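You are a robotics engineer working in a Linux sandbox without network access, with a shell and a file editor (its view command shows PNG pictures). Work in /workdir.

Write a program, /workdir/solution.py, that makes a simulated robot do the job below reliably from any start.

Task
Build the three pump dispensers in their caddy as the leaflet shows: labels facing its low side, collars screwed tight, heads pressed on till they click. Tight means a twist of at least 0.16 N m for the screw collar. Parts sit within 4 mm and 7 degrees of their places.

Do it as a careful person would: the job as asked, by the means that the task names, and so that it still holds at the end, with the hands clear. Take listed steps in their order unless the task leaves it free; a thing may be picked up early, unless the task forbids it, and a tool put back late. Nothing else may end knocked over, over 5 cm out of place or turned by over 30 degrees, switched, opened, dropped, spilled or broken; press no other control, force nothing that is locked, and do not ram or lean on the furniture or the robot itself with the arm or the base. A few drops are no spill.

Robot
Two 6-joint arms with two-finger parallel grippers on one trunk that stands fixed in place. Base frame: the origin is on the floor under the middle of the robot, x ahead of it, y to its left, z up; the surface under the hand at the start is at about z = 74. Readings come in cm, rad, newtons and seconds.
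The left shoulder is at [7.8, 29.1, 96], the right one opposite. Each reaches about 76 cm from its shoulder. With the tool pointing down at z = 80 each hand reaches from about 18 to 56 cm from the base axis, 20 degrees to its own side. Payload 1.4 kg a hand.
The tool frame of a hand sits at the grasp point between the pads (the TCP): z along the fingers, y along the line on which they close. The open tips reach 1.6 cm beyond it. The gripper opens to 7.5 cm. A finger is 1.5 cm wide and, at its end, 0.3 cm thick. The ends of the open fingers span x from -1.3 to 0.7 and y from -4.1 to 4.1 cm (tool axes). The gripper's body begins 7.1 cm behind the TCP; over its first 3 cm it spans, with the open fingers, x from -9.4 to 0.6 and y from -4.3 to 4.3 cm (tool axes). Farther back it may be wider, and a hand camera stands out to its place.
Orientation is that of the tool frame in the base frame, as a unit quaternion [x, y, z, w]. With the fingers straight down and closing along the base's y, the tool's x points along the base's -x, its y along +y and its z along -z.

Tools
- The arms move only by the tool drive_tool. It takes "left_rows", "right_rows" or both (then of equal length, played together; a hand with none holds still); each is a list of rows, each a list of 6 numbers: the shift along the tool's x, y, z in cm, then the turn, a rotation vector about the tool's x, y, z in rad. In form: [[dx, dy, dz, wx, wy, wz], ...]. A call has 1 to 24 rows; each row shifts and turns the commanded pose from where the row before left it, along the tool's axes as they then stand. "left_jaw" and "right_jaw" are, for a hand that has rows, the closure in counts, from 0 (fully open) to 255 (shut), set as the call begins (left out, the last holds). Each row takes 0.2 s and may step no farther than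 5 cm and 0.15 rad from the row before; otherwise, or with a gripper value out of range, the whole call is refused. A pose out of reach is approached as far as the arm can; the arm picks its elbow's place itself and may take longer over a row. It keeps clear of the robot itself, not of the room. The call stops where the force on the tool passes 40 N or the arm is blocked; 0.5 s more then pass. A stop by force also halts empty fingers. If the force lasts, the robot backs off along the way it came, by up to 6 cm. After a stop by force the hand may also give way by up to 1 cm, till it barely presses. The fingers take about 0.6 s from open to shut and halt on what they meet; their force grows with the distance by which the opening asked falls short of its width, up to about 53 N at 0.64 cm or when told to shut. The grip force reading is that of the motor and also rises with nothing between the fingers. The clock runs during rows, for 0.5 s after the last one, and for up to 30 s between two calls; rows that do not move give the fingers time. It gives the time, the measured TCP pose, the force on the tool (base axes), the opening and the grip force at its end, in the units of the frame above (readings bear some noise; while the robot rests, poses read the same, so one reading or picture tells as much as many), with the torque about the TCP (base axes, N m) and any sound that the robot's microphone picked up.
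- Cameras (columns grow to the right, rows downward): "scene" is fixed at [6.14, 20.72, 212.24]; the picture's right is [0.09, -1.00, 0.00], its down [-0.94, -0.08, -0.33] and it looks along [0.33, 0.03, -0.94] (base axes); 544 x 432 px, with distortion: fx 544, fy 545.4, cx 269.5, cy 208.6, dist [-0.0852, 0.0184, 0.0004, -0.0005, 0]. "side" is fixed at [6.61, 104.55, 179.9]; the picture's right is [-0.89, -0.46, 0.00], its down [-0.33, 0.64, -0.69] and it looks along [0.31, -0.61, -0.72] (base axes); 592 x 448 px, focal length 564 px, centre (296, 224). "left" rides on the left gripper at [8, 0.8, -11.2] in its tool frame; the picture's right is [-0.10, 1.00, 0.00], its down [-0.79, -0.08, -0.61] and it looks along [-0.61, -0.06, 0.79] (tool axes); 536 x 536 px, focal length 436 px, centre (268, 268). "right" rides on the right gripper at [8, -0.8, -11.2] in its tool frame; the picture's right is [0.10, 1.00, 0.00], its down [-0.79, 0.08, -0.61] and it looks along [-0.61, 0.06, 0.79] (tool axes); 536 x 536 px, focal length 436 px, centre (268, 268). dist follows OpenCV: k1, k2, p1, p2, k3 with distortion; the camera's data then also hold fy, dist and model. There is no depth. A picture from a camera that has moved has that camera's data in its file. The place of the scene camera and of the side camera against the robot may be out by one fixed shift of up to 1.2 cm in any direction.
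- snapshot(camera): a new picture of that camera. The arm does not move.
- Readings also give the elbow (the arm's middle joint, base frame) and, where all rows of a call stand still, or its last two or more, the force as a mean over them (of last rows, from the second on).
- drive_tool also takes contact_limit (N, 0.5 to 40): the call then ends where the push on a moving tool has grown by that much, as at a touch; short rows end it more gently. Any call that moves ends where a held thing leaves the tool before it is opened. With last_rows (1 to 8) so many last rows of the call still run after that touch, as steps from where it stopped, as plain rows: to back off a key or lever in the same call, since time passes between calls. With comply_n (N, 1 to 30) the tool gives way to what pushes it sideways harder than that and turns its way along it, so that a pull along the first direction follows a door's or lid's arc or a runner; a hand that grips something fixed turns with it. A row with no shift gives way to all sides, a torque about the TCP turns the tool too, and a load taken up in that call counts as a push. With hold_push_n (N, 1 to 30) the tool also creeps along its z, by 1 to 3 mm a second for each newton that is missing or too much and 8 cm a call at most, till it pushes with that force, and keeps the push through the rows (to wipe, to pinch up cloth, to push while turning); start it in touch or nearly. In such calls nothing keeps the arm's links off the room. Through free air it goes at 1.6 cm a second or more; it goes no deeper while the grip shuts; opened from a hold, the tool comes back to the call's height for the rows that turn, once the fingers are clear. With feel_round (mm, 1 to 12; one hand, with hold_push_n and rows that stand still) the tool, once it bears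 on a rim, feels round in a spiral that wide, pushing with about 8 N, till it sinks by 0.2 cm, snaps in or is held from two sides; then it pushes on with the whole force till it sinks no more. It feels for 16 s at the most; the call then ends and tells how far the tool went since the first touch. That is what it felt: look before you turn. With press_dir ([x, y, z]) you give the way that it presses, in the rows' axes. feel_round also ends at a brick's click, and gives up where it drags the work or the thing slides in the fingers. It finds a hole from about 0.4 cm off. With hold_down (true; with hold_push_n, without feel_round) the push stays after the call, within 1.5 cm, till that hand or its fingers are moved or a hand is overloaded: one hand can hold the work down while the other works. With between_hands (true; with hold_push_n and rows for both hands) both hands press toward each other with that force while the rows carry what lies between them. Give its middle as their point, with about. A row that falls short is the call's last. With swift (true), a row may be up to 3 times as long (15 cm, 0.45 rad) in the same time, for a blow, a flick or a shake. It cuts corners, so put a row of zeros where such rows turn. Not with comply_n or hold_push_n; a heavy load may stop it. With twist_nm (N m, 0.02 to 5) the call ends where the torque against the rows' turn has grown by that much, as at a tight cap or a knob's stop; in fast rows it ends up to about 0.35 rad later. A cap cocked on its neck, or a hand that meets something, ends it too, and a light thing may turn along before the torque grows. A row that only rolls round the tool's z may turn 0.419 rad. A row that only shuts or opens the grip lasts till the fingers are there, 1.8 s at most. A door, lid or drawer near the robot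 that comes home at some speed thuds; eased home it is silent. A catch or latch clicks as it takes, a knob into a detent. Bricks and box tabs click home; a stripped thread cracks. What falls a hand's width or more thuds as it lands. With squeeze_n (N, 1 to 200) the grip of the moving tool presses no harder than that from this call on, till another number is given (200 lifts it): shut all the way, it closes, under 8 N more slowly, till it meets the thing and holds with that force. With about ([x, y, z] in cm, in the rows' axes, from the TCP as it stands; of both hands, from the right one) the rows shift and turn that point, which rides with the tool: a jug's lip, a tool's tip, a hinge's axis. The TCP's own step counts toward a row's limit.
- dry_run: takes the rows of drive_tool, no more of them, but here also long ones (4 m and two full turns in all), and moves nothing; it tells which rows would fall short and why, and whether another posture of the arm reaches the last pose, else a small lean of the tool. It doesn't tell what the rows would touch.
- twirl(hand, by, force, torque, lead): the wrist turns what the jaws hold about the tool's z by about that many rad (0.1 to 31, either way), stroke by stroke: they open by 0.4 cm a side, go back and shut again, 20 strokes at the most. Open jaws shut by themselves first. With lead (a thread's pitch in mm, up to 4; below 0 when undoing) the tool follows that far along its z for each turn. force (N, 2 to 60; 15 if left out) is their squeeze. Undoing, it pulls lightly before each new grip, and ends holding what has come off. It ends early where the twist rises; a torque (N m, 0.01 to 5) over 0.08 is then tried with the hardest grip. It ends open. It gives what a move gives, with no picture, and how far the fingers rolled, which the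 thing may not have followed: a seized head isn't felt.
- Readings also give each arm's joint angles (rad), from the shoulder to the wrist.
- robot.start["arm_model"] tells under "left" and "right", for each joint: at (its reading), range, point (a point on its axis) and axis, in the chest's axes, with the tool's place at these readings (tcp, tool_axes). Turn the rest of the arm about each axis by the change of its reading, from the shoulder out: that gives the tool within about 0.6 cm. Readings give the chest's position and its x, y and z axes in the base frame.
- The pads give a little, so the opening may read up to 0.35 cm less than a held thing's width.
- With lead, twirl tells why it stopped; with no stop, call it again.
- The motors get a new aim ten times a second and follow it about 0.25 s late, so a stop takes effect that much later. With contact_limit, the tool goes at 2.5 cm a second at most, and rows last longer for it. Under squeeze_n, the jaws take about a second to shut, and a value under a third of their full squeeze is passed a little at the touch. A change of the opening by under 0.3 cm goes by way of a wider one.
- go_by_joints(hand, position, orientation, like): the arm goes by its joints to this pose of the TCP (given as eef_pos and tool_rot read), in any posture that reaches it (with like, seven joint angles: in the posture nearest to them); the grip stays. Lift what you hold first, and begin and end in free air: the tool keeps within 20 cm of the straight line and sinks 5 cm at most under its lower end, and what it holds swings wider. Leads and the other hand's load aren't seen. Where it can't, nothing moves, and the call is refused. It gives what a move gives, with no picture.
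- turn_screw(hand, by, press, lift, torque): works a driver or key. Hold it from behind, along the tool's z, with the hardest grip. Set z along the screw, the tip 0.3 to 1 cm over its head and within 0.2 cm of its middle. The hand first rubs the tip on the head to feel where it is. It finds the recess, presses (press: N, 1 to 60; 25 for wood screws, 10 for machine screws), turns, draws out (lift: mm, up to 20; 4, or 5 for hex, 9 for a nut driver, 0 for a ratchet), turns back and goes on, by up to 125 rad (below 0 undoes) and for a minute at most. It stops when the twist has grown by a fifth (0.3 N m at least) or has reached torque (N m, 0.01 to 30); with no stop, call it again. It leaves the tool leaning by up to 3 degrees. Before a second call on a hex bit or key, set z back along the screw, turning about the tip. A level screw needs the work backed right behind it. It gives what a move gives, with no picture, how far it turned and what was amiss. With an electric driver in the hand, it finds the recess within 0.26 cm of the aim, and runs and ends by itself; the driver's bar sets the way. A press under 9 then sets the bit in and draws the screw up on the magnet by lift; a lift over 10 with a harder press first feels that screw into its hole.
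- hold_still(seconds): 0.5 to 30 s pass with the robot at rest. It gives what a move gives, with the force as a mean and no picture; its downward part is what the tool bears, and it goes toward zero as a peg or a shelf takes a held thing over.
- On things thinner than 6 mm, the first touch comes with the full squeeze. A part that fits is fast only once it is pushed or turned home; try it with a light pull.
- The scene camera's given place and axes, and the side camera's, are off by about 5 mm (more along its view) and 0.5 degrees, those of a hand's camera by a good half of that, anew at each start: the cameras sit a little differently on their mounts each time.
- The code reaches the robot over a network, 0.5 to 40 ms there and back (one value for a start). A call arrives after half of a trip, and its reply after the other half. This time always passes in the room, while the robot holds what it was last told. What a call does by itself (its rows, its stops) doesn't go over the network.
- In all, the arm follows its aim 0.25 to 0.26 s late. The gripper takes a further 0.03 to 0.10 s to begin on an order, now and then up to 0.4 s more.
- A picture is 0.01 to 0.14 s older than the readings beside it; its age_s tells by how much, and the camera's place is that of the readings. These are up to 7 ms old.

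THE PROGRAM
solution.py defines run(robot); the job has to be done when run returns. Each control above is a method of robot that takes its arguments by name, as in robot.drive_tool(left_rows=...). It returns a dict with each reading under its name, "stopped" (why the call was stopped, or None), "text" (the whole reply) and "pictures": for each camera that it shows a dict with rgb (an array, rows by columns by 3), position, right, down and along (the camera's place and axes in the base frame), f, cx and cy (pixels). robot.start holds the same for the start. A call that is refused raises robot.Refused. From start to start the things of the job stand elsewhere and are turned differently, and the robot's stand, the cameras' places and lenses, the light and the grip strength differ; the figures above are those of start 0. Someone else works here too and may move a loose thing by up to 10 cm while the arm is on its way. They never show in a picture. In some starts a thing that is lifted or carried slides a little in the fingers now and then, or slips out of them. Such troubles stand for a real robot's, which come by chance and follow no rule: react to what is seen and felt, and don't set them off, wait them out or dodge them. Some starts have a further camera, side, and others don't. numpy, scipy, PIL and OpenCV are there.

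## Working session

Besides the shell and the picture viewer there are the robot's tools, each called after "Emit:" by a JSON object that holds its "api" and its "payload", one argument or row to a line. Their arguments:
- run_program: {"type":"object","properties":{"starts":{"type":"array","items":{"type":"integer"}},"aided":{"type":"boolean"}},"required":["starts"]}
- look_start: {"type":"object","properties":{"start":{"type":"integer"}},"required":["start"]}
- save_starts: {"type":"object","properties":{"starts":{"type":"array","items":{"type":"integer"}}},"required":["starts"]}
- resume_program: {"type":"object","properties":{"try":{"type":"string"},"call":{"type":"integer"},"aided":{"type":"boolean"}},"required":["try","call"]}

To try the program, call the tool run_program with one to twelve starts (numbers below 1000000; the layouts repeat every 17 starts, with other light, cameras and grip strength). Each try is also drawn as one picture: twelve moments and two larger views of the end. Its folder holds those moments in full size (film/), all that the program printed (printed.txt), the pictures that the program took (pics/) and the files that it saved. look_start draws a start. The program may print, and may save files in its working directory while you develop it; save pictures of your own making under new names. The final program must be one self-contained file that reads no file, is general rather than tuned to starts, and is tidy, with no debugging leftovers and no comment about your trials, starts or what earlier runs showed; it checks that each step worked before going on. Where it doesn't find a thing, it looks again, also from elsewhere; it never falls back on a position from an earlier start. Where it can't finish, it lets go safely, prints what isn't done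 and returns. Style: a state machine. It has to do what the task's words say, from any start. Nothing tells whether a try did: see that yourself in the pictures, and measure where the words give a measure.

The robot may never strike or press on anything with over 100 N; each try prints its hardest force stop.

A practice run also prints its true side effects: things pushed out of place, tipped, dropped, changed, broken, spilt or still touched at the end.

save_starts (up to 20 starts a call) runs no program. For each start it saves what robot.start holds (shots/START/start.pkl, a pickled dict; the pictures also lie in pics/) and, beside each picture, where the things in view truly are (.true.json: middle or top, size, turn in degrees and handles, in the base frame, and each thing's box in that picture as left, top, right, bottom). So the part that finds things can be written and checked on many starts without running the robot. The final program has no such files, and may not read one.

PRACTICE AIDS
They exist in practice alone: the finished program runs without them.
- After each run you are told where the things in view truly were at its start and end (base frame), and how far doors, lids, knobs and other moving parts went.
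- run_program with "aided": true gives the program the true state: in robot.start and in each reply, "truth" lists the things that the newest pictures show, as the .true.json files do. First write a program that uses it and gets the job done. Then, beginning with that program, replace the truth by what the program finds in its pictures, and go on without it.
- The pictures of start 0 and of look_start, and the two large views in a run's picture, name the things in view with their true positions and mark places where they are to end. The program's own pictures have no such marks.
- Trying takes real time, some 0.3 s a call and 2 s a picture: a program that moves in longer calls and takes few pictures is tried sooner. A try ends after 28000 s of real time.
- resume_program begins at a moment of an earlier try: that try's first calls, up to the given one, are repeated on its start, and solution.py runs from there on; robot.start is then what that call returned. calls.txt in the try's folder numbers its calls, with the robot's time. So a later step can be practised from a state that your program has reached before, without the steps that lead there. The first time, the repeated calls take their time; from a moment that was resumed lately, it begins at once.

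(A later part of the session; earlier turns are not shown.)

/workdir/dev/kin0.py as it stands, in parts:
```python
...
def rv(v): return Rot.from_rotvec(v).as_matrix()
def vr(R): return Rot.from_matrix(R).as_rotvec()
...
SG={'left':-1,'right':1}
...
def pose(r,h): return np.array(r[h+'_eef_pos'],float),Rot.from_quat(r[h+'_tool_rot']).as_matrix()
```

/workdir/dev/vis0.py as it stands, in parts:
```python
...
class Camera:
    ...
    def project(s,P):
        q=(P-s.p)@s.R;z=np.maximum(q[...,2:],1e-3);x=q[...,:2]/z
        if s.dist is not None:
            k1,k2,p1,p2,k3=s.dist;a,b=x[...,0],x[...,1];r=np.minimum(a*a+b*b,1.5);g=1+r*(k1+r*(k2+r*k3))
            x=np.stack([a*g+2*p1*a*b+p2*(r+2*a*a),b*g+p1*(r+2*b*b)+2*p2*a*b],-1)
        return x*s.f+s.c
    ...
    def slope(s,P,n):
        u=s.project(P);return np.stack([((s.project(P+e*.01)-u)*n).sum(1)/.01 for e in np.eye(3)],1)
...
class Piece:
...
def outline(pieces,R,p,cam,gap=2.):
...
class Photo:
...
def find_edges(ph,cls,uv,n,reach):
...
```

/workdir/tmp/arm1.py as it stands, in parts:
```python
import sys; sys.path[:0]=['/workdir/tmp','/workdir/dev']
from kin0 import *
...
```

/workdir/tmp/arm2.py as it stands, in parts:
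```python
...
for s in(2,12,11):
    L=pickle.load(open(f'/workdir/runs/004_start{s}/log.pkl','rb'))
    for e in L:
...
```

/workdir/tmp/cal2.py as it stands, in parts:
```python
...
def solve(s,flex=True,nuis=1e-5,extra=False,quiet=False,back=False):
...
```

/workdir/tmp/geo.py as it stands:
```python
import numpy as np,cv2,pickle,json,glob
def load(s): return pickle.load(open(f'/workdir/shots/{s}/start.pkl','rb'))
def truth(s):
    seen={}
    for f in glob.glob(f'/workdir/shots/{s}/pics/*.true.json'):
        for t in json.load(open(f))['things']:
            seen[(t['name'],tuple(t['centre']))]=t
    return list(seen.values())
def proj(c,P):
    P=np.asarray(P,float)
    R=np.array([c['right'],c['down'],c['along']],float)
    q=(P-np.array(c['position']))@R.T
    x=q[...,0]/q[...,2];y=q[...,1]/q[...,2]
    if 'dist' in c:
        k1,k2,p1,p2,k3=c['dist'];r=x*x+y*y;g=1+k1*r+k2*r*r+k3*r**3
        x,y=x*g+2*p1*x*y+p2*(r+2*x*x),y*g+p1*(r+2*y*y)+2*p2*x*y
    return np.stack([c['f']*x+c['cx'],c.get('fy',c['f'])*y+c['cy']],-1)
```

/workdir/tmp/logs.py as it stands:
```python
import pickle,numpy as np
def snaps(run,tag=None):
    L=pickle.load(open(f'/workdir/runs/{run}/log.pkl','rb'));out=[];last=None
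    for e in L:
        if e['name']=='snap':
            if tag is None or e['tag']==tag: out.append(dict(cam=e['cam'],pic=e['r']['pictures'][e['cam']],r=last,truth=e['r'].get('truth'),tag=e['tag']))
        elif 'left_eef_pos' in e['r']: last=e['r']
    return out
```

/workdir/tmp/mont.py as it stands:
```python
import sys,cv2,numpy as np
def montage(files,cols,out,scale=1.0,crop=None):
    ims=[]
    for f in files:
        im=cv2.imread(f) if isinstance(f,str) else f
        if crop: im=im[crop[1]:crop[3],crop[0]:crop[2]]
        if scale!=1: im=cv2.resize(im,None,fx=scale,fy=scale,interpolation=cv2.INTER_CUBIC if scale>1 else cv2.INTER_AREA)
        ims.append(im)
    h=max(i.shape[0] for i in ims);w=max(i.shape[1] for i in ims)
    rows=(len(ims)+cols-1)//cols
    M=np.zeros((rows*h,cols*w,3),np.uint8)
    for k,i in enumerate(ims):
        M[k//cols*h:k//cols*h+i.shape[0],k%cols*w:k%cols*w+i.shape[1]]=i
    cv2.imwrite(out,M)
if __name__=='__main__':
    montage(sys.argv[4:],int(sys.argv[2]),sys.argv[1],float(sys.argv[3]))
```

View /workdir/tmp/m1.png

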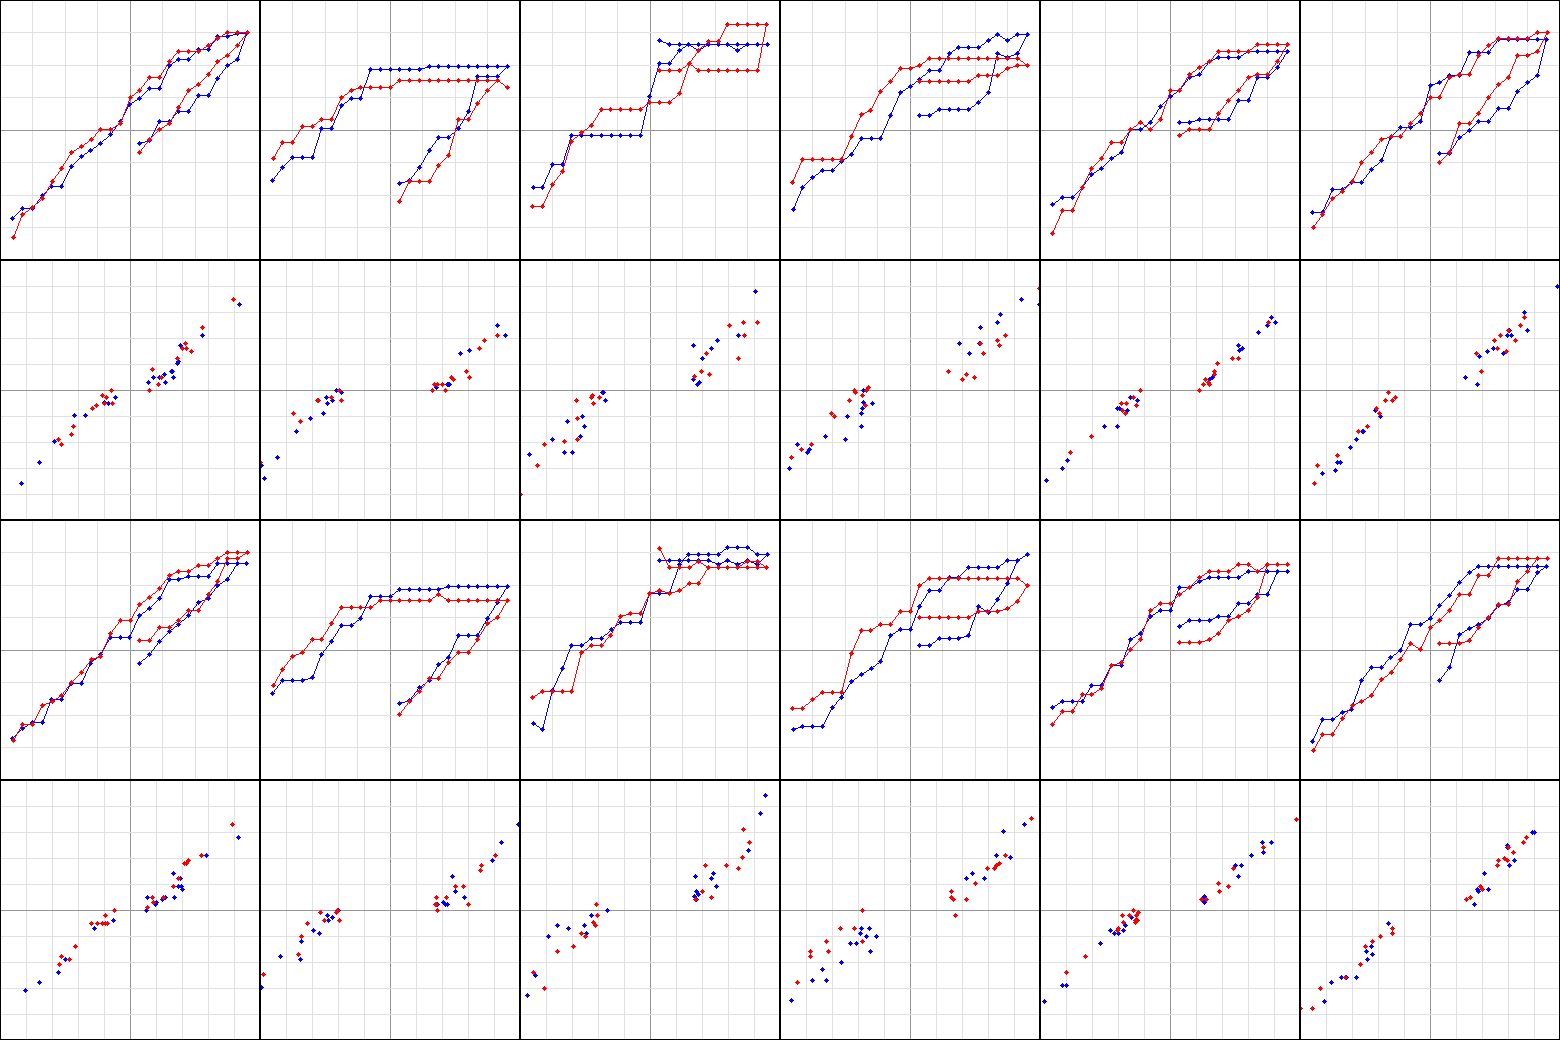

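```bash
cd /workdir; export OMP_NUM_THREADS=1 OPENBLAS_NUM_THREADS=1; python - <<'E'
import sys; sys.path[:0]=['tmp','dev']
from logs import *; from mont import *; import cv2
S=snaps('003_start0')
for i,e in enumerate(S): print(i,e['cam'],e['tag'],e['r'] and e['r'].get(e['cam']+'_opening'),end=' | ')
print({k:v for k,v in S[3]['pic'].items() if k!='rgb'})
S=snaps('004_start2')
print([(i,e['cam'],e['tag'],e['r'] and e['r'].get(e['cam']+'_opening')) for i,e in enumerate(S) if e['tag']!='cal'])
pick=[e for e in S if e['tag']!='cal' and e['cam']=='left'][:6]
ims=[(255*(e['pic']['rgb'][:,:,::-1]/255.)**.6).astype('uint8') for e in pick]
montage(ims,3,'tmp/m1.png')
E
```

```text
0 left  7.49 | 1 left  7.49 | 2 left  7.49 | 3 left  7.49 | 4 left  7.49 | 5 left  7.49 | 6 left  7.49 | 7 left  7.49 | 8 left  7.49 | 9 right  7.53 | 10 right  7.53 | 11 right  7.53 | 12 right  7.53 | 13 right  7.53 | 14 right  7.53 | 15 scene  None | 16 side  None | {'position': array([ 21.63,  34.74, 101.94]), 'right': array([-0.1207,  0.9927,  0.0036]), 'down': array([0.7922, 0.0941, 0.6031]), 'along': array([ 0.5983,  0.0756, -0.7977]), 'f': 436.0, 'cx': 268.0, 'cy': 268.0, 'age_s': 0.049}
[(0, 'left', 'jaw', 5.7), (1, 'right', 'jaw', 5.71), (2, 'left', 'jaw', 4.01), (3, 'right', 'jaw', 4.01), (4, 'left', 'jaw', 2.19), (5, 'right', 'jaw', 2.22), (6, 'left', 'jaw', 0.99), (7, 'right', 'jaw', 1.01), (8, 'left', 'jaw', 0.0), (9, 'right', 'jaw', 0.01), (10, 'left', 'jaw', 7.5), (11, 'right', 'jaw', 7.49), (72, 'scene', '', None), (73, 'side', '', None)]
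```

View /workdir/tmp/m1.png

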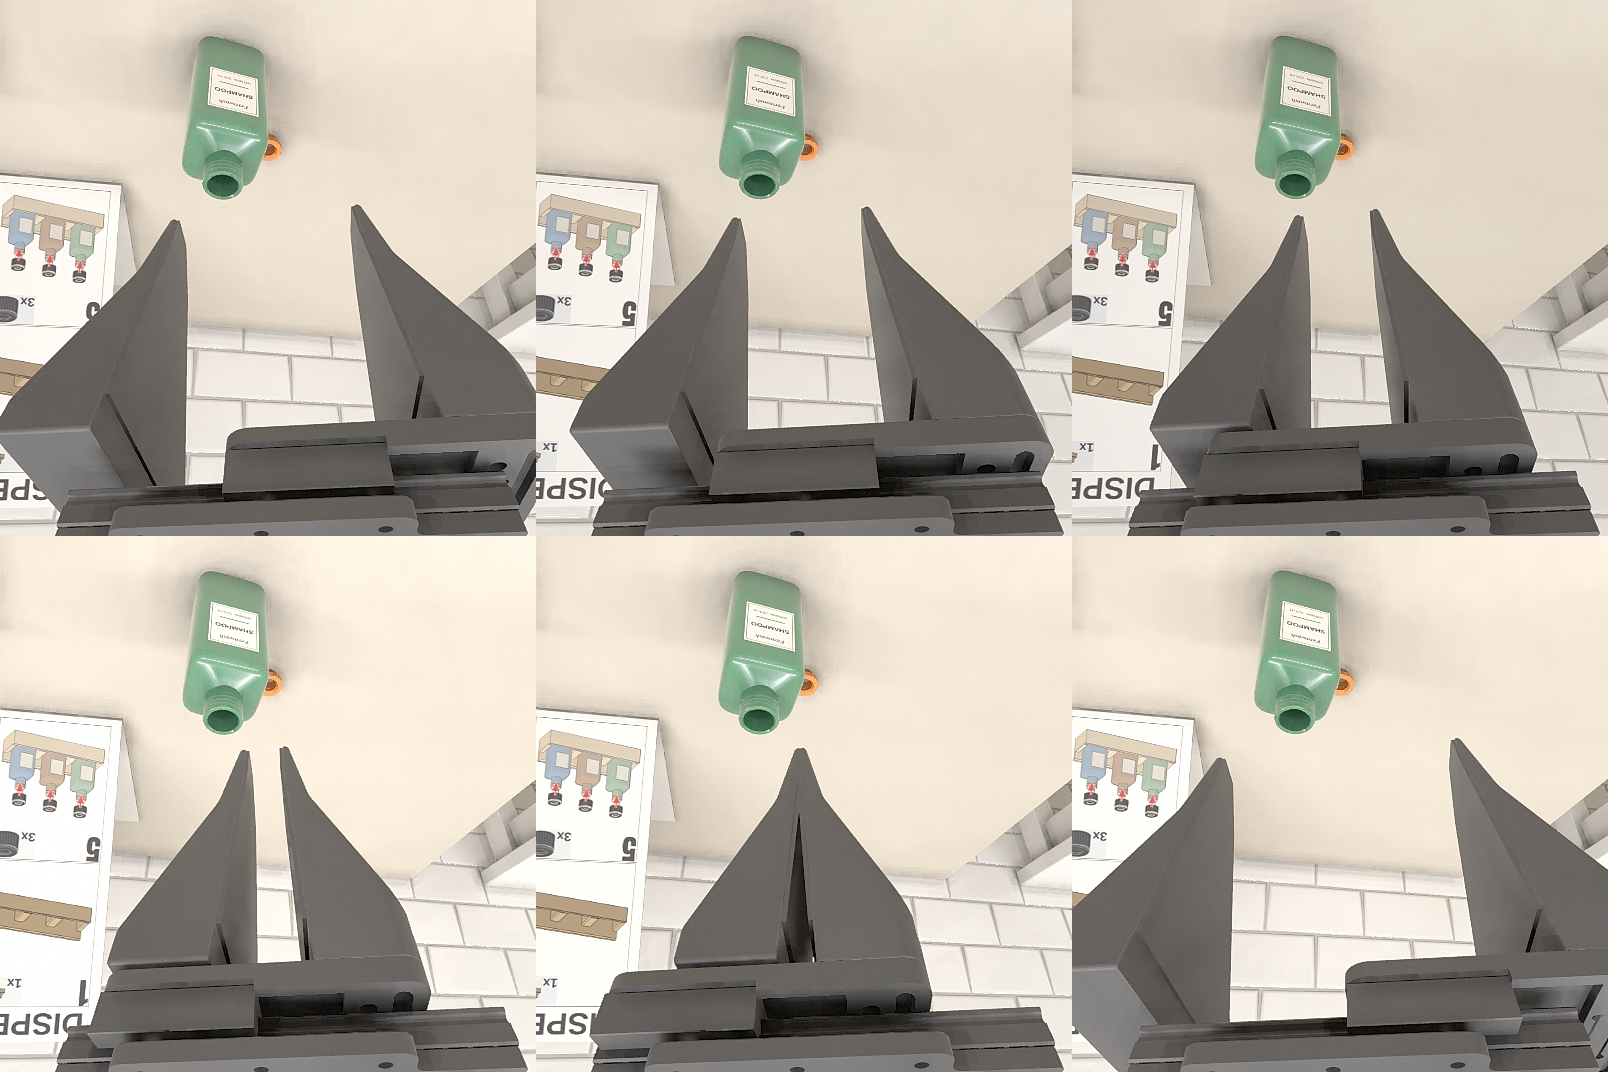

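```bash
cd /workdir; export OMP_NUM_THREADS=1 OPENBLAS_NUM_THREADS=1; cat > tmp/fing.py <<'E'
import sys; sys.path[:0]=['/workdir/tmp','/workdir/dev']
from kin0 import *; from vis0 import *; from logs import *; from geo import load
from mont import montage
np.set_printoptions(precision=3,suppress=True,linewidth=200)
# sections: z near, x near, z far, x far, inner gap, thickness
S0=np.array([[1.8,.25,1.75,-.3,0.02,.26],[1.4,.35,1.4,-.5,0,.38],[-.8,.45,-1,-2,.02,.93],[-5.6,.5,-4.7,-5.2,.12,2.45],[-6.9,.5,-6.9,-7,.15,2.75]])
def sec(r,s): zn,xn,zf,xf,g,t=r;return np.array([[xn,s*g,zn],[xn,s*t,zn],[xf,s*g,zf],[xf,s*(g+.25),zf]])
def build(S,s): return [np.vstack([sec(r,s) for r in S[:3]]),np.vstack([sec(r,s) for r in S[2:4]])]
V=[];M={}
def add(key,h,pic,r):
    p,R=pose(r,h);c=Camera(pic);U,_,W=np.linalg.svd(R.T@c.R)
    M.setdefault(key,[R.T@(c.p-p),U@W]);V.append(dict(key=key,pic=pic,op=r[h+'_opening'],ph=Photo(pic)));V[-1]['ph'].map('dark');V[-1]['ph'].rg=V[-1]['ph'].gb=V[-1]['ph'].lum=None
for s in (2,12,11):
    for e in snaps(f'004_start{s}','jaw'): add((s,e['cam'],'r'),e['cam'],e['pic'],e['r'])
for s in range(17):
    st=load(s)
    for h in SG:
        if s not in (2,12,11): add((s,h),h,st['pictures'][h],st)
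M0={k:[v[0].copy(),v[1].copy()] for k,v in M.items()};S=S0.copy();K=list(M);n=S.size+7*len(K);bias={k:0. for k in K}
def pts(raw,I):
    out=np.zeros((len(I),3))
    for i,Q in enumerate(raw):
        m=I[:,0]==i;f=I[m,3:];out[m]=Q[I[m,1].astype(int)]*(1-f)+Q[I[m,2].astype(int)]*f
    return out
for rnd,reach in enumerate((30,25,15,8,4,3,2,2)):
    H=np.zeros((n,n));g=np.zeros(n);sg=np.tile([.3,.3,.4,.4,.05,.2],5)*(1 if rnd>1 else .01);H[:30,:30]=np.diag(sg**-2);g[:30]=(S0-S).ravel()/sg**2;res=[]
    for i,k in enumerate(K):
        j=30+7*i;sg=np.array([.35]*3+[.005]*3+[.2]);H[j:j+7,j:j+7]=np.diag(sg**-2);g[j:j+7]=np.r_[M0[k][0]-M[k][0],vr(M0[k][1]@M[k][1].T),-bias[k]]/sg**2
    raw={s:build(S,s) for s in(1,-1)};PC={s:[Piece(p) for p in raw[s]] for s in raw};d={s:[[(a-b)/.001 for a,b in zip(build(S+.001*e.reshape(S.shape),s),raw[s])] for e in np.eye(30)] for s in raw}
    for v in V:
        cam=Camera(v['pic'],*M[v['key']]);j=30+7*K.index(v['key']);ii=np.r_[0:30,j:j+7];v['draw']=[]
        for s in(1,-1):
            off=np.array([0,s*v['op']/2,0]);P,nn,I=outline(PC[s],np.eye(3),off,cam,2.);W=P+off;u=cam.project(W);ok=(u[:,1]<370)&(u[:,0]>8)&(u[:,0]<528)
            if v['op']<.8: ok&=nn[:,0]*s>-.3
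            W,u,nn,I=W[ok],u[ok],nn[ok],I[ok];e,w=find_edges(v['ph'],'dark',u,nn,reach);e=e-bias[v['key']];G=cam.slope(W,nn);ww=w/(1+(e/(reach*.35))**2)**2/.5**2*.2*np.where(W[:,2]>1,4,1)
            J=np.c_[np.stack([(pts(x,I)*G).sum(1) for x in d[s]],1),-G,-np.cross(W-cam.p,G),np.ones(len(e))]
            H[np.ix_(ii,ii)]+=J.T@(ww[:,None]*J);g[ii]+=J.T@(ww*e);res.append(e[w>.5]);v['draw'].append((u,e,nn))
    x=np.linalg.solve(H,g);S=S+x[:30].reshape(S.shape)
    for i,k in enumerate(K): y=x[30+7*i:];M[k][0]=M[k][0]+y[:3];M[k][1]=rv(y[3:6])@M[k][1];bias[k]+=y[6]
    e=np.concatenate(res);print(rnd,np.median(abs(e))*1.48,e.std())
print(S);print(np.sqrt(np.diag(np.linalg.inv(H)))[:30].reshape(S.shape))
for h in SG:
    A=np.array([np.r_[M[k][0],M[k][0]-M0[k][0],vr(M[k][1]@M0[k][1].T)*1e3,bias[k]] for k in K if k[1]==h]);print(h,A.mean(0),A.std(0))
    A=np.array([np.r_[M0[k][0],vr(M0[k][1]),vr(M[k][1])] for k in K if k[1]==h]);print(h,A.mean(0),A.std(0))
ims=[]
for v in V[:12:4]+V[40:43]:
    im=cv2.resize(v['pic']['rgb'][170:400,60:480,::-1].copy(),None,fx=2,fy=2,interpolation=cv2.INTER_CUBIC)
    for u,e,nn in v['draw']:
        for a in u: cv2.circle(im,tuple(np.round((a-[60,170])*2+.5).astype(int).tolist()),1,(0,0,255),-1)
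    ims.append(im)
montage(ims,2,'/workdir/tmp/m1.png')
E
time python tmp/fing.py
```

```text
0 6.31043681427079 7.2560668638431896
1 1.2211838282265783 2.1976377413916763
2 0.7324636384150857 1.5583283621649648
3 0.30821343452985644 0.9718115202494838
4 0.18154545449983195 0.809668570815945
5 0.15550665854449472 0.8112569896383465
6 0.14276348950589376 0.7001399734355073
7 0.13741349491748078 0.6867585426626596
[[ 1.437  0.553  1.462 -0.219  0.009  0.259]
 [ 1.337  0.56   1.424 -0.559  0.006  0.296]
 [-1.283  0.571  0.017 -1.848  0.011  0.755]
 [-5.618  0.601 -4.221 -5.637  0.267  2.541]
 [-6.9    0.5   -6.9   -7.     0.15   2.75 ]]
[[0.055 0.055 0.055 0.088 0.002 0.006]
 [0.06  0.055 0.055 0.055 0.002 0.006]
 [0.055 0.054 0.063 0.062 0.003 0.004]
 [0.059 0.054 0.181 0.15  0.01  0.01 ]
 [0.3   0.3   0.4   0.4   0.05  0.2  ]]
left [  7.959   0.756 -11.177  -0.004  -0.024   0.107  -0.574   0.132  -0.94   -0.02 ] [0.305 0.106 0.333 0.322 0.123 0.374 2.919 2.997 2.047 0.086]
left [  7.963   0.78  -11.284  -0.497  -0.548   1.601  -0.497  -0.547   1.6  ] [0.106 0.081 0.077 0.001 0.002 0.001 0.003 0.004 0.002]
right [  7.972  -0.803 -11.221  -0.043  -0.012  -0.088   0.823  -0.277  -0.575   0.025] [0.244 0.131 0.308 0.237 0.138 0.307 4.207 2.635 2.277 0.065]
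right [  8.015  -0.791 -11.133  -0.534  -0.484   1.415  -0.534  -0.484   1.414] [0.029 0.028 0.02  0.001 0.001 0.001 0.005 0.002 0.003]
real	0m19.024s
user	0m17.415s
sys	0m1.455s
```

View /workdir/tmp/m1.png

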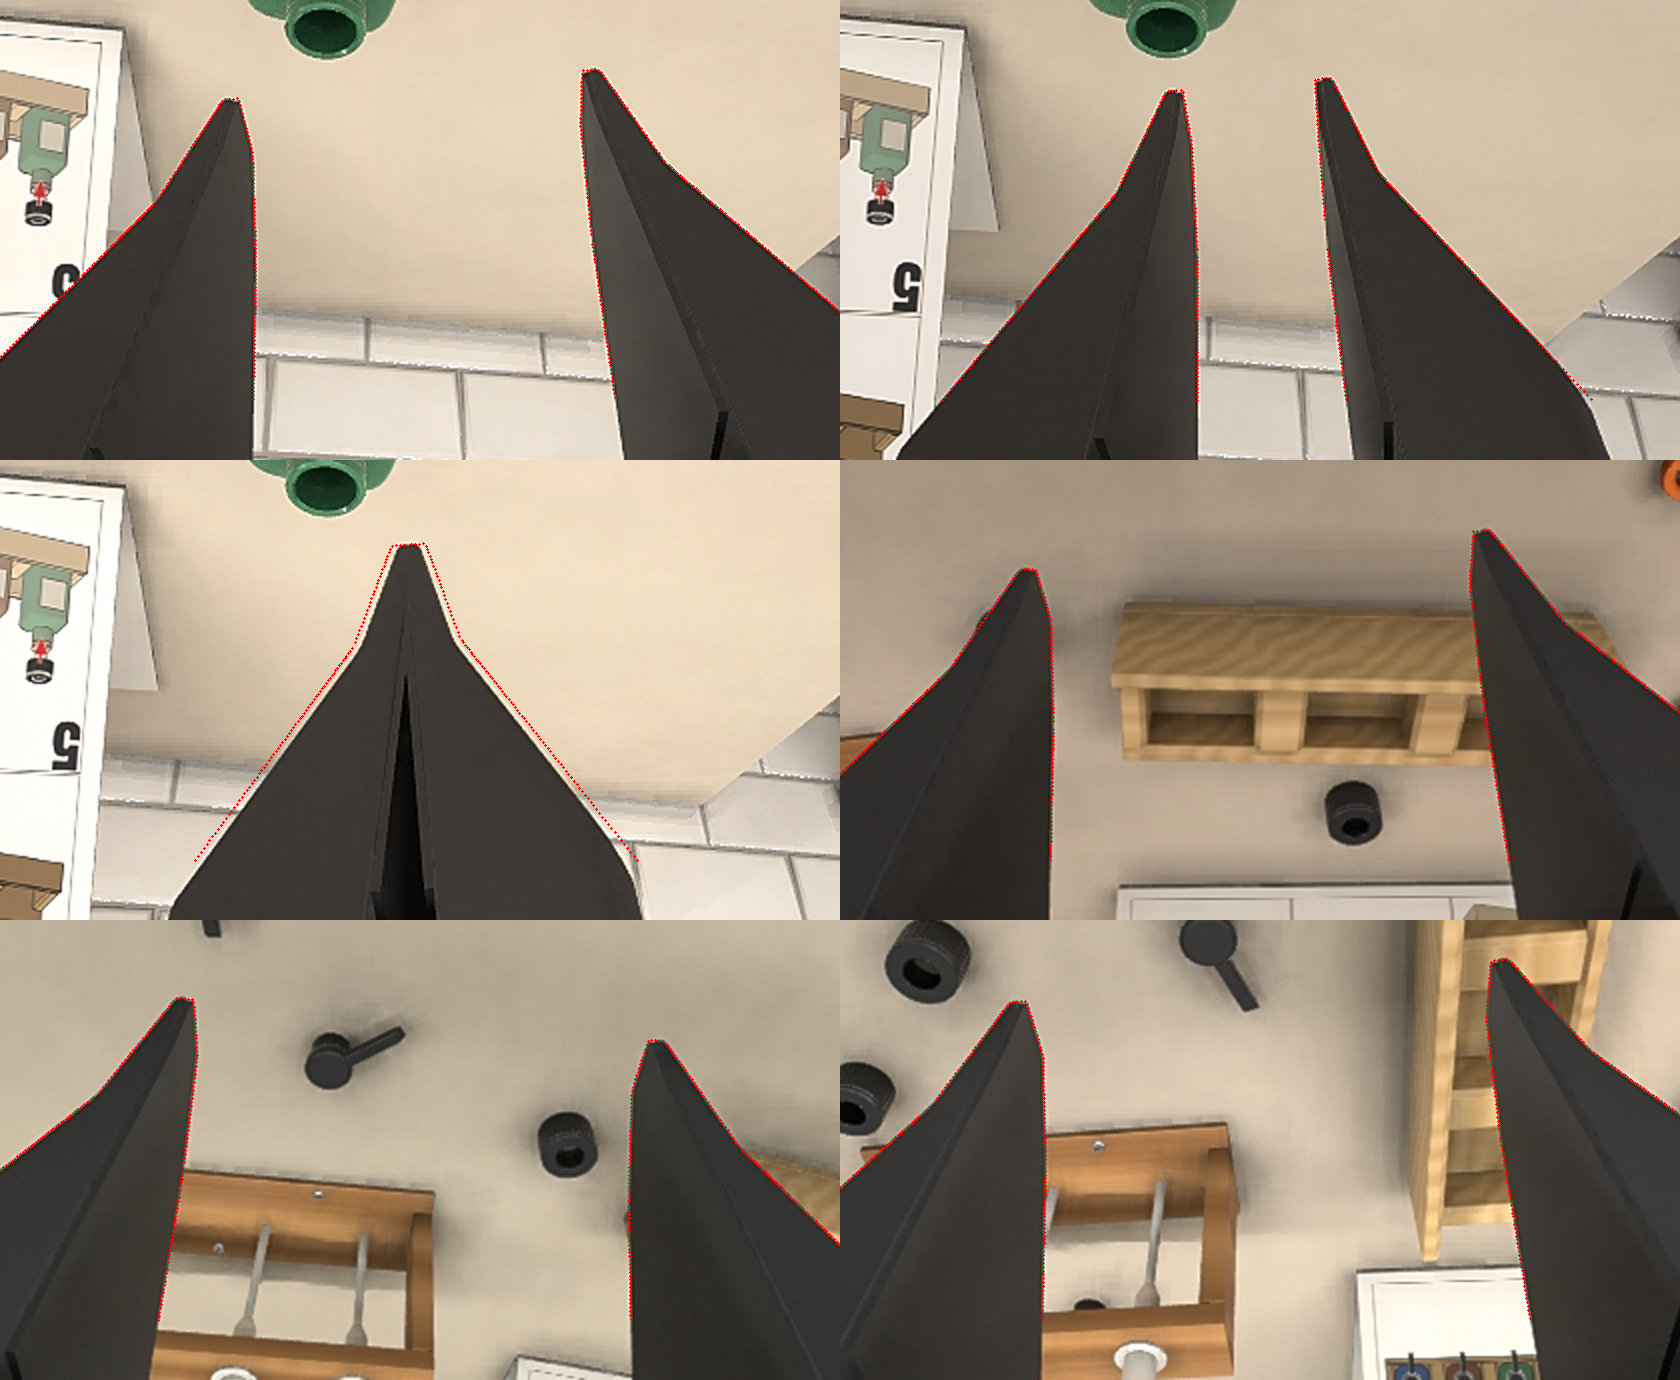

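```bash
cd /workdir; python - <<'E'
import sys; sys.path[:0]=['tmp','dev']
from geo import *; from mont import *
montage([load(s)['pictures']['scene']['rgb'][:,:,::-1] for s in (1,3,4,6,8,9,13,14,16)],3,'tmp/m1.png')
E
```

```text
(no output)
```

View /workdir/tmp/m1.png

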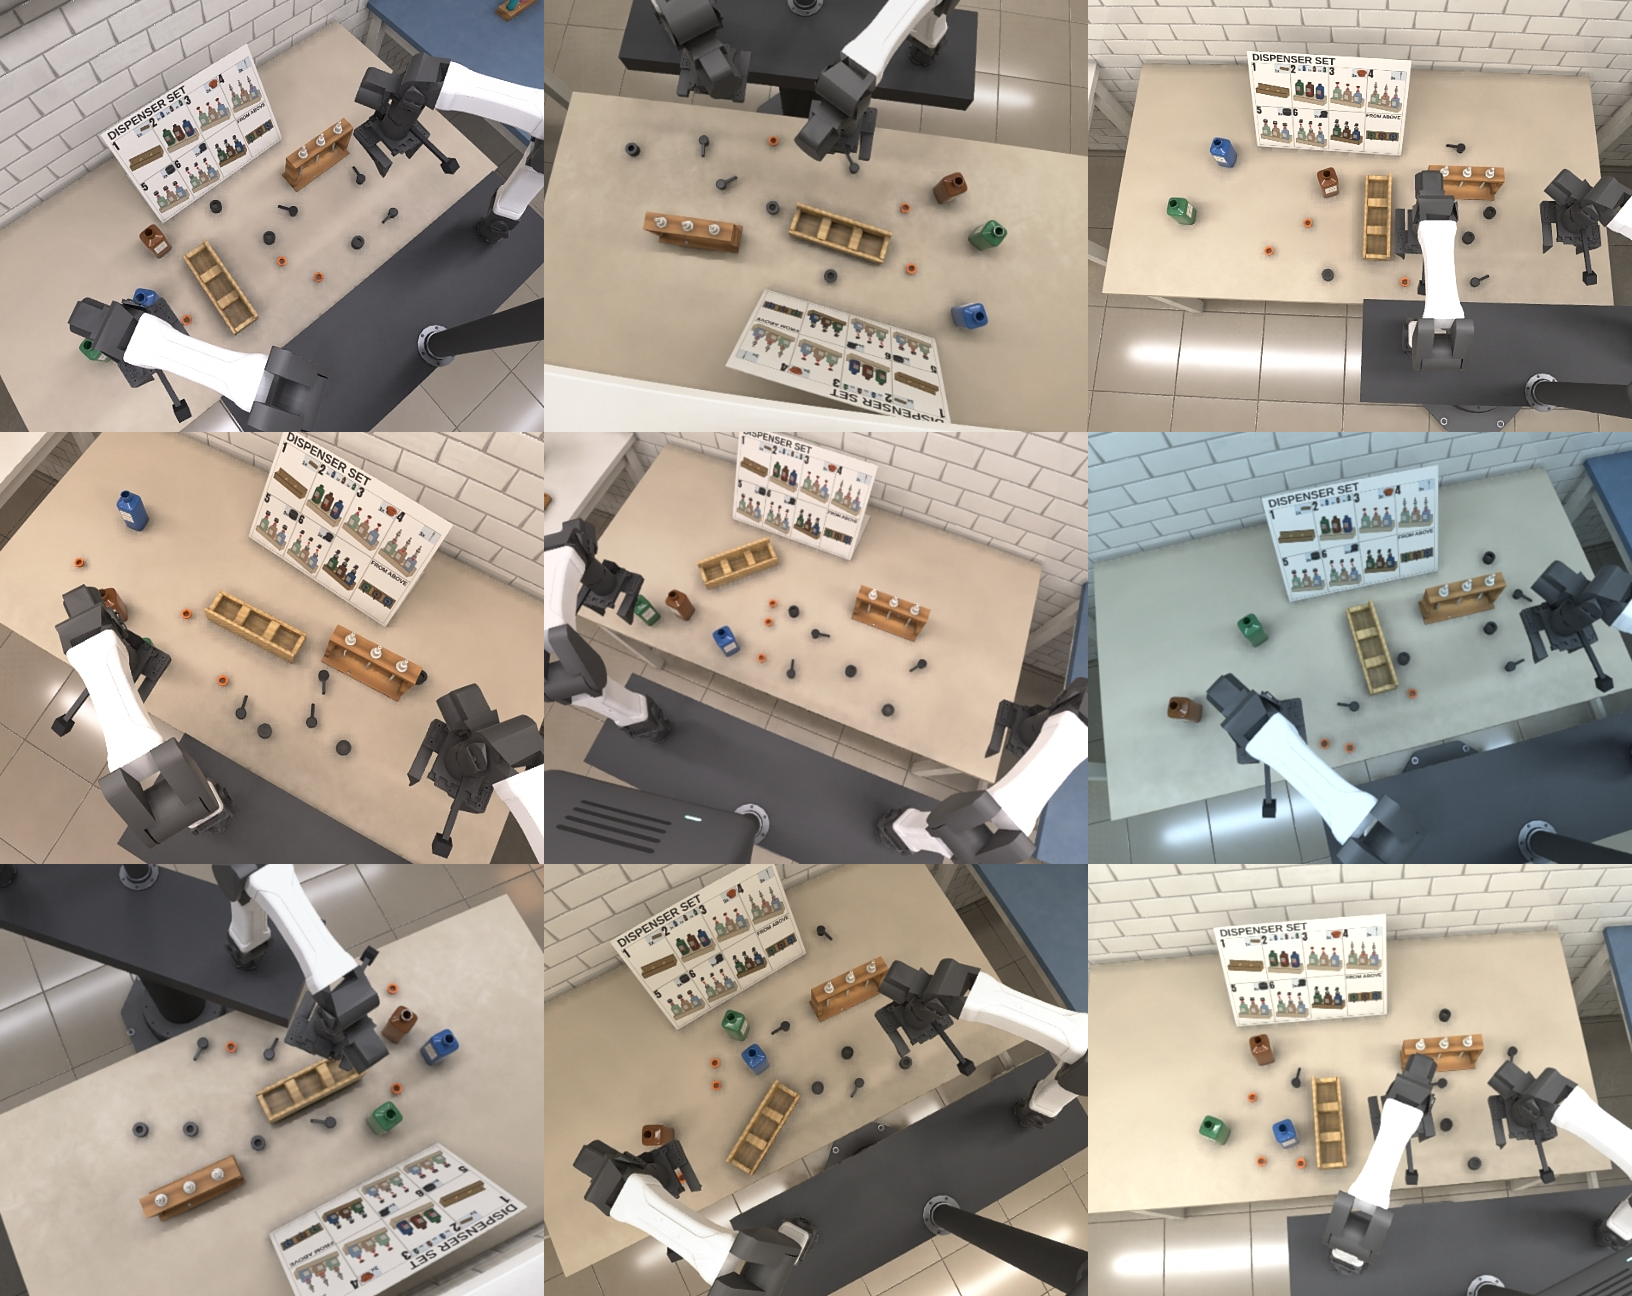

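```bash
cd /workdir; python - <<'E'
import sys; sys.path[:0]=['tmp','dev']
from geo import *; from mont import *
np.set_printoptions(precision=1,suppress=True)
def ray(c,u):
    K=np.array([[c['f'],0,c['cx']],[0,c.get('fy',c['f']),c['cy']],[0,0,1]]);x=cv2.undistortPoints(np.array([[u]],float),K,np.array(c.get('dist',[0]*5),float))[0,0]
    return np.array(c['position']),x[0]*np.array(c['right'])+x[1]*np.array(c['down'])+np.array(c['along'])
def onz(c,u,z): o,d=ray(c,u);return o+d*(z-o[2])/d[2]
for s,BL,BR,TL,TR in ((4,(168,152),(313,156),(159,51),(324,58)),(16,(148,163),(299,150),(125,63),(298,49)),(9,(202,170),(350,136),(173,66),(350,33)),(1,(162,221),(283,142),(98,131),(248,44)),(6,(249,109),(405,193),(287,-10),(453,91)),(14,(128,166),(262,85),(66,77),(230,-10))):
    c=load(s)['pictures']['scene'];a,b=onz(c,BL,74),onz(c,BR,74);w=np.linalg.norm(a-b)
    for z in np.arange(85,115,.25):
        A,B=onz(c,TL,z),onz(c,TR,z)
        if np.linalg.norm(A-B)<w:break
    print(s,a,b,w,A,B)
for z in (86,88,90):
    print(z,onz(load(4)['pictures']['scene'],(275,299),z),onz(load(4)['pictures']['scene'],(273,402),z),onz(load(16)['pictures']['scene'],(199,353),z),onz(load(3)['pictures']['scene'],(75,55),z),onz(load(3)['pictures']['scene'],(431,93),z),onz(load(3)['pictures']['scene'],(434,12),z))
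montage([load(s)['pictures']['side']['rgb'][:,:,::-1] for s in (0,3,4,6,8,13)],3,'tmp/m1.png',.9)
E
```

```text
4 [60.3 74.5 74. ] [60.2 32.  74. ] 42.48028994065369 [ 77.3  73.7 100. ] [ 76.3  31.3 100. ]
16 [70.3 56.6 74. ] [70.7 14.1 74. ] 42.4894388551369 [ 85.5  56.6 100.5] [ 85.8  14.2 100.5]
9 [67.3 40.4 74. ] [67.5 -2.6 74. ] 42.95557739521308 [ 83.2  40.4 100. ] [ 82.3  -2.5 100. ]
1 [62.5 32.2 74. ] [61.9 -9.2 74. ] 41.39228902247324 [ 76.6  32.8 102. ] [ 76.2  -8.5 102. ]
6 [67.4 57.8 74. ] [65.7 12.8 74. ] 45.04691289081722 [89.2 59.1 95. ] [82.2 14.6 95. ]
14 [68.8 39.6 74. ] [73.6 -4.4 74. ] 44.28219182990911 [85.3 40.3 97.5] [88.6 -3.7 97.5]
86 [16.9 42.1 86. ] [-7.3 41.9 86. ] [16.8 43.  86. ] [ 14.7 -44.   86. ] [13.1 43.3 86. ] [-9.5 43.1 86. ]
88 [16.6 42.1 88. ] [-7.2 41.9 88. ] [16.7 42.8 88. ] [ 15.8 -42.9  88. ] [14.2 42.7 88. ] [-7.9 42.5 88. ]
90 [16.4 42.1 90. ] [-7.1 41.9 90. ] [16.6 42.5 90. ] [ 16.8 -41.8  90. ] [15.3 42.1 90. ] [-6.4 41.8 90. ]
```

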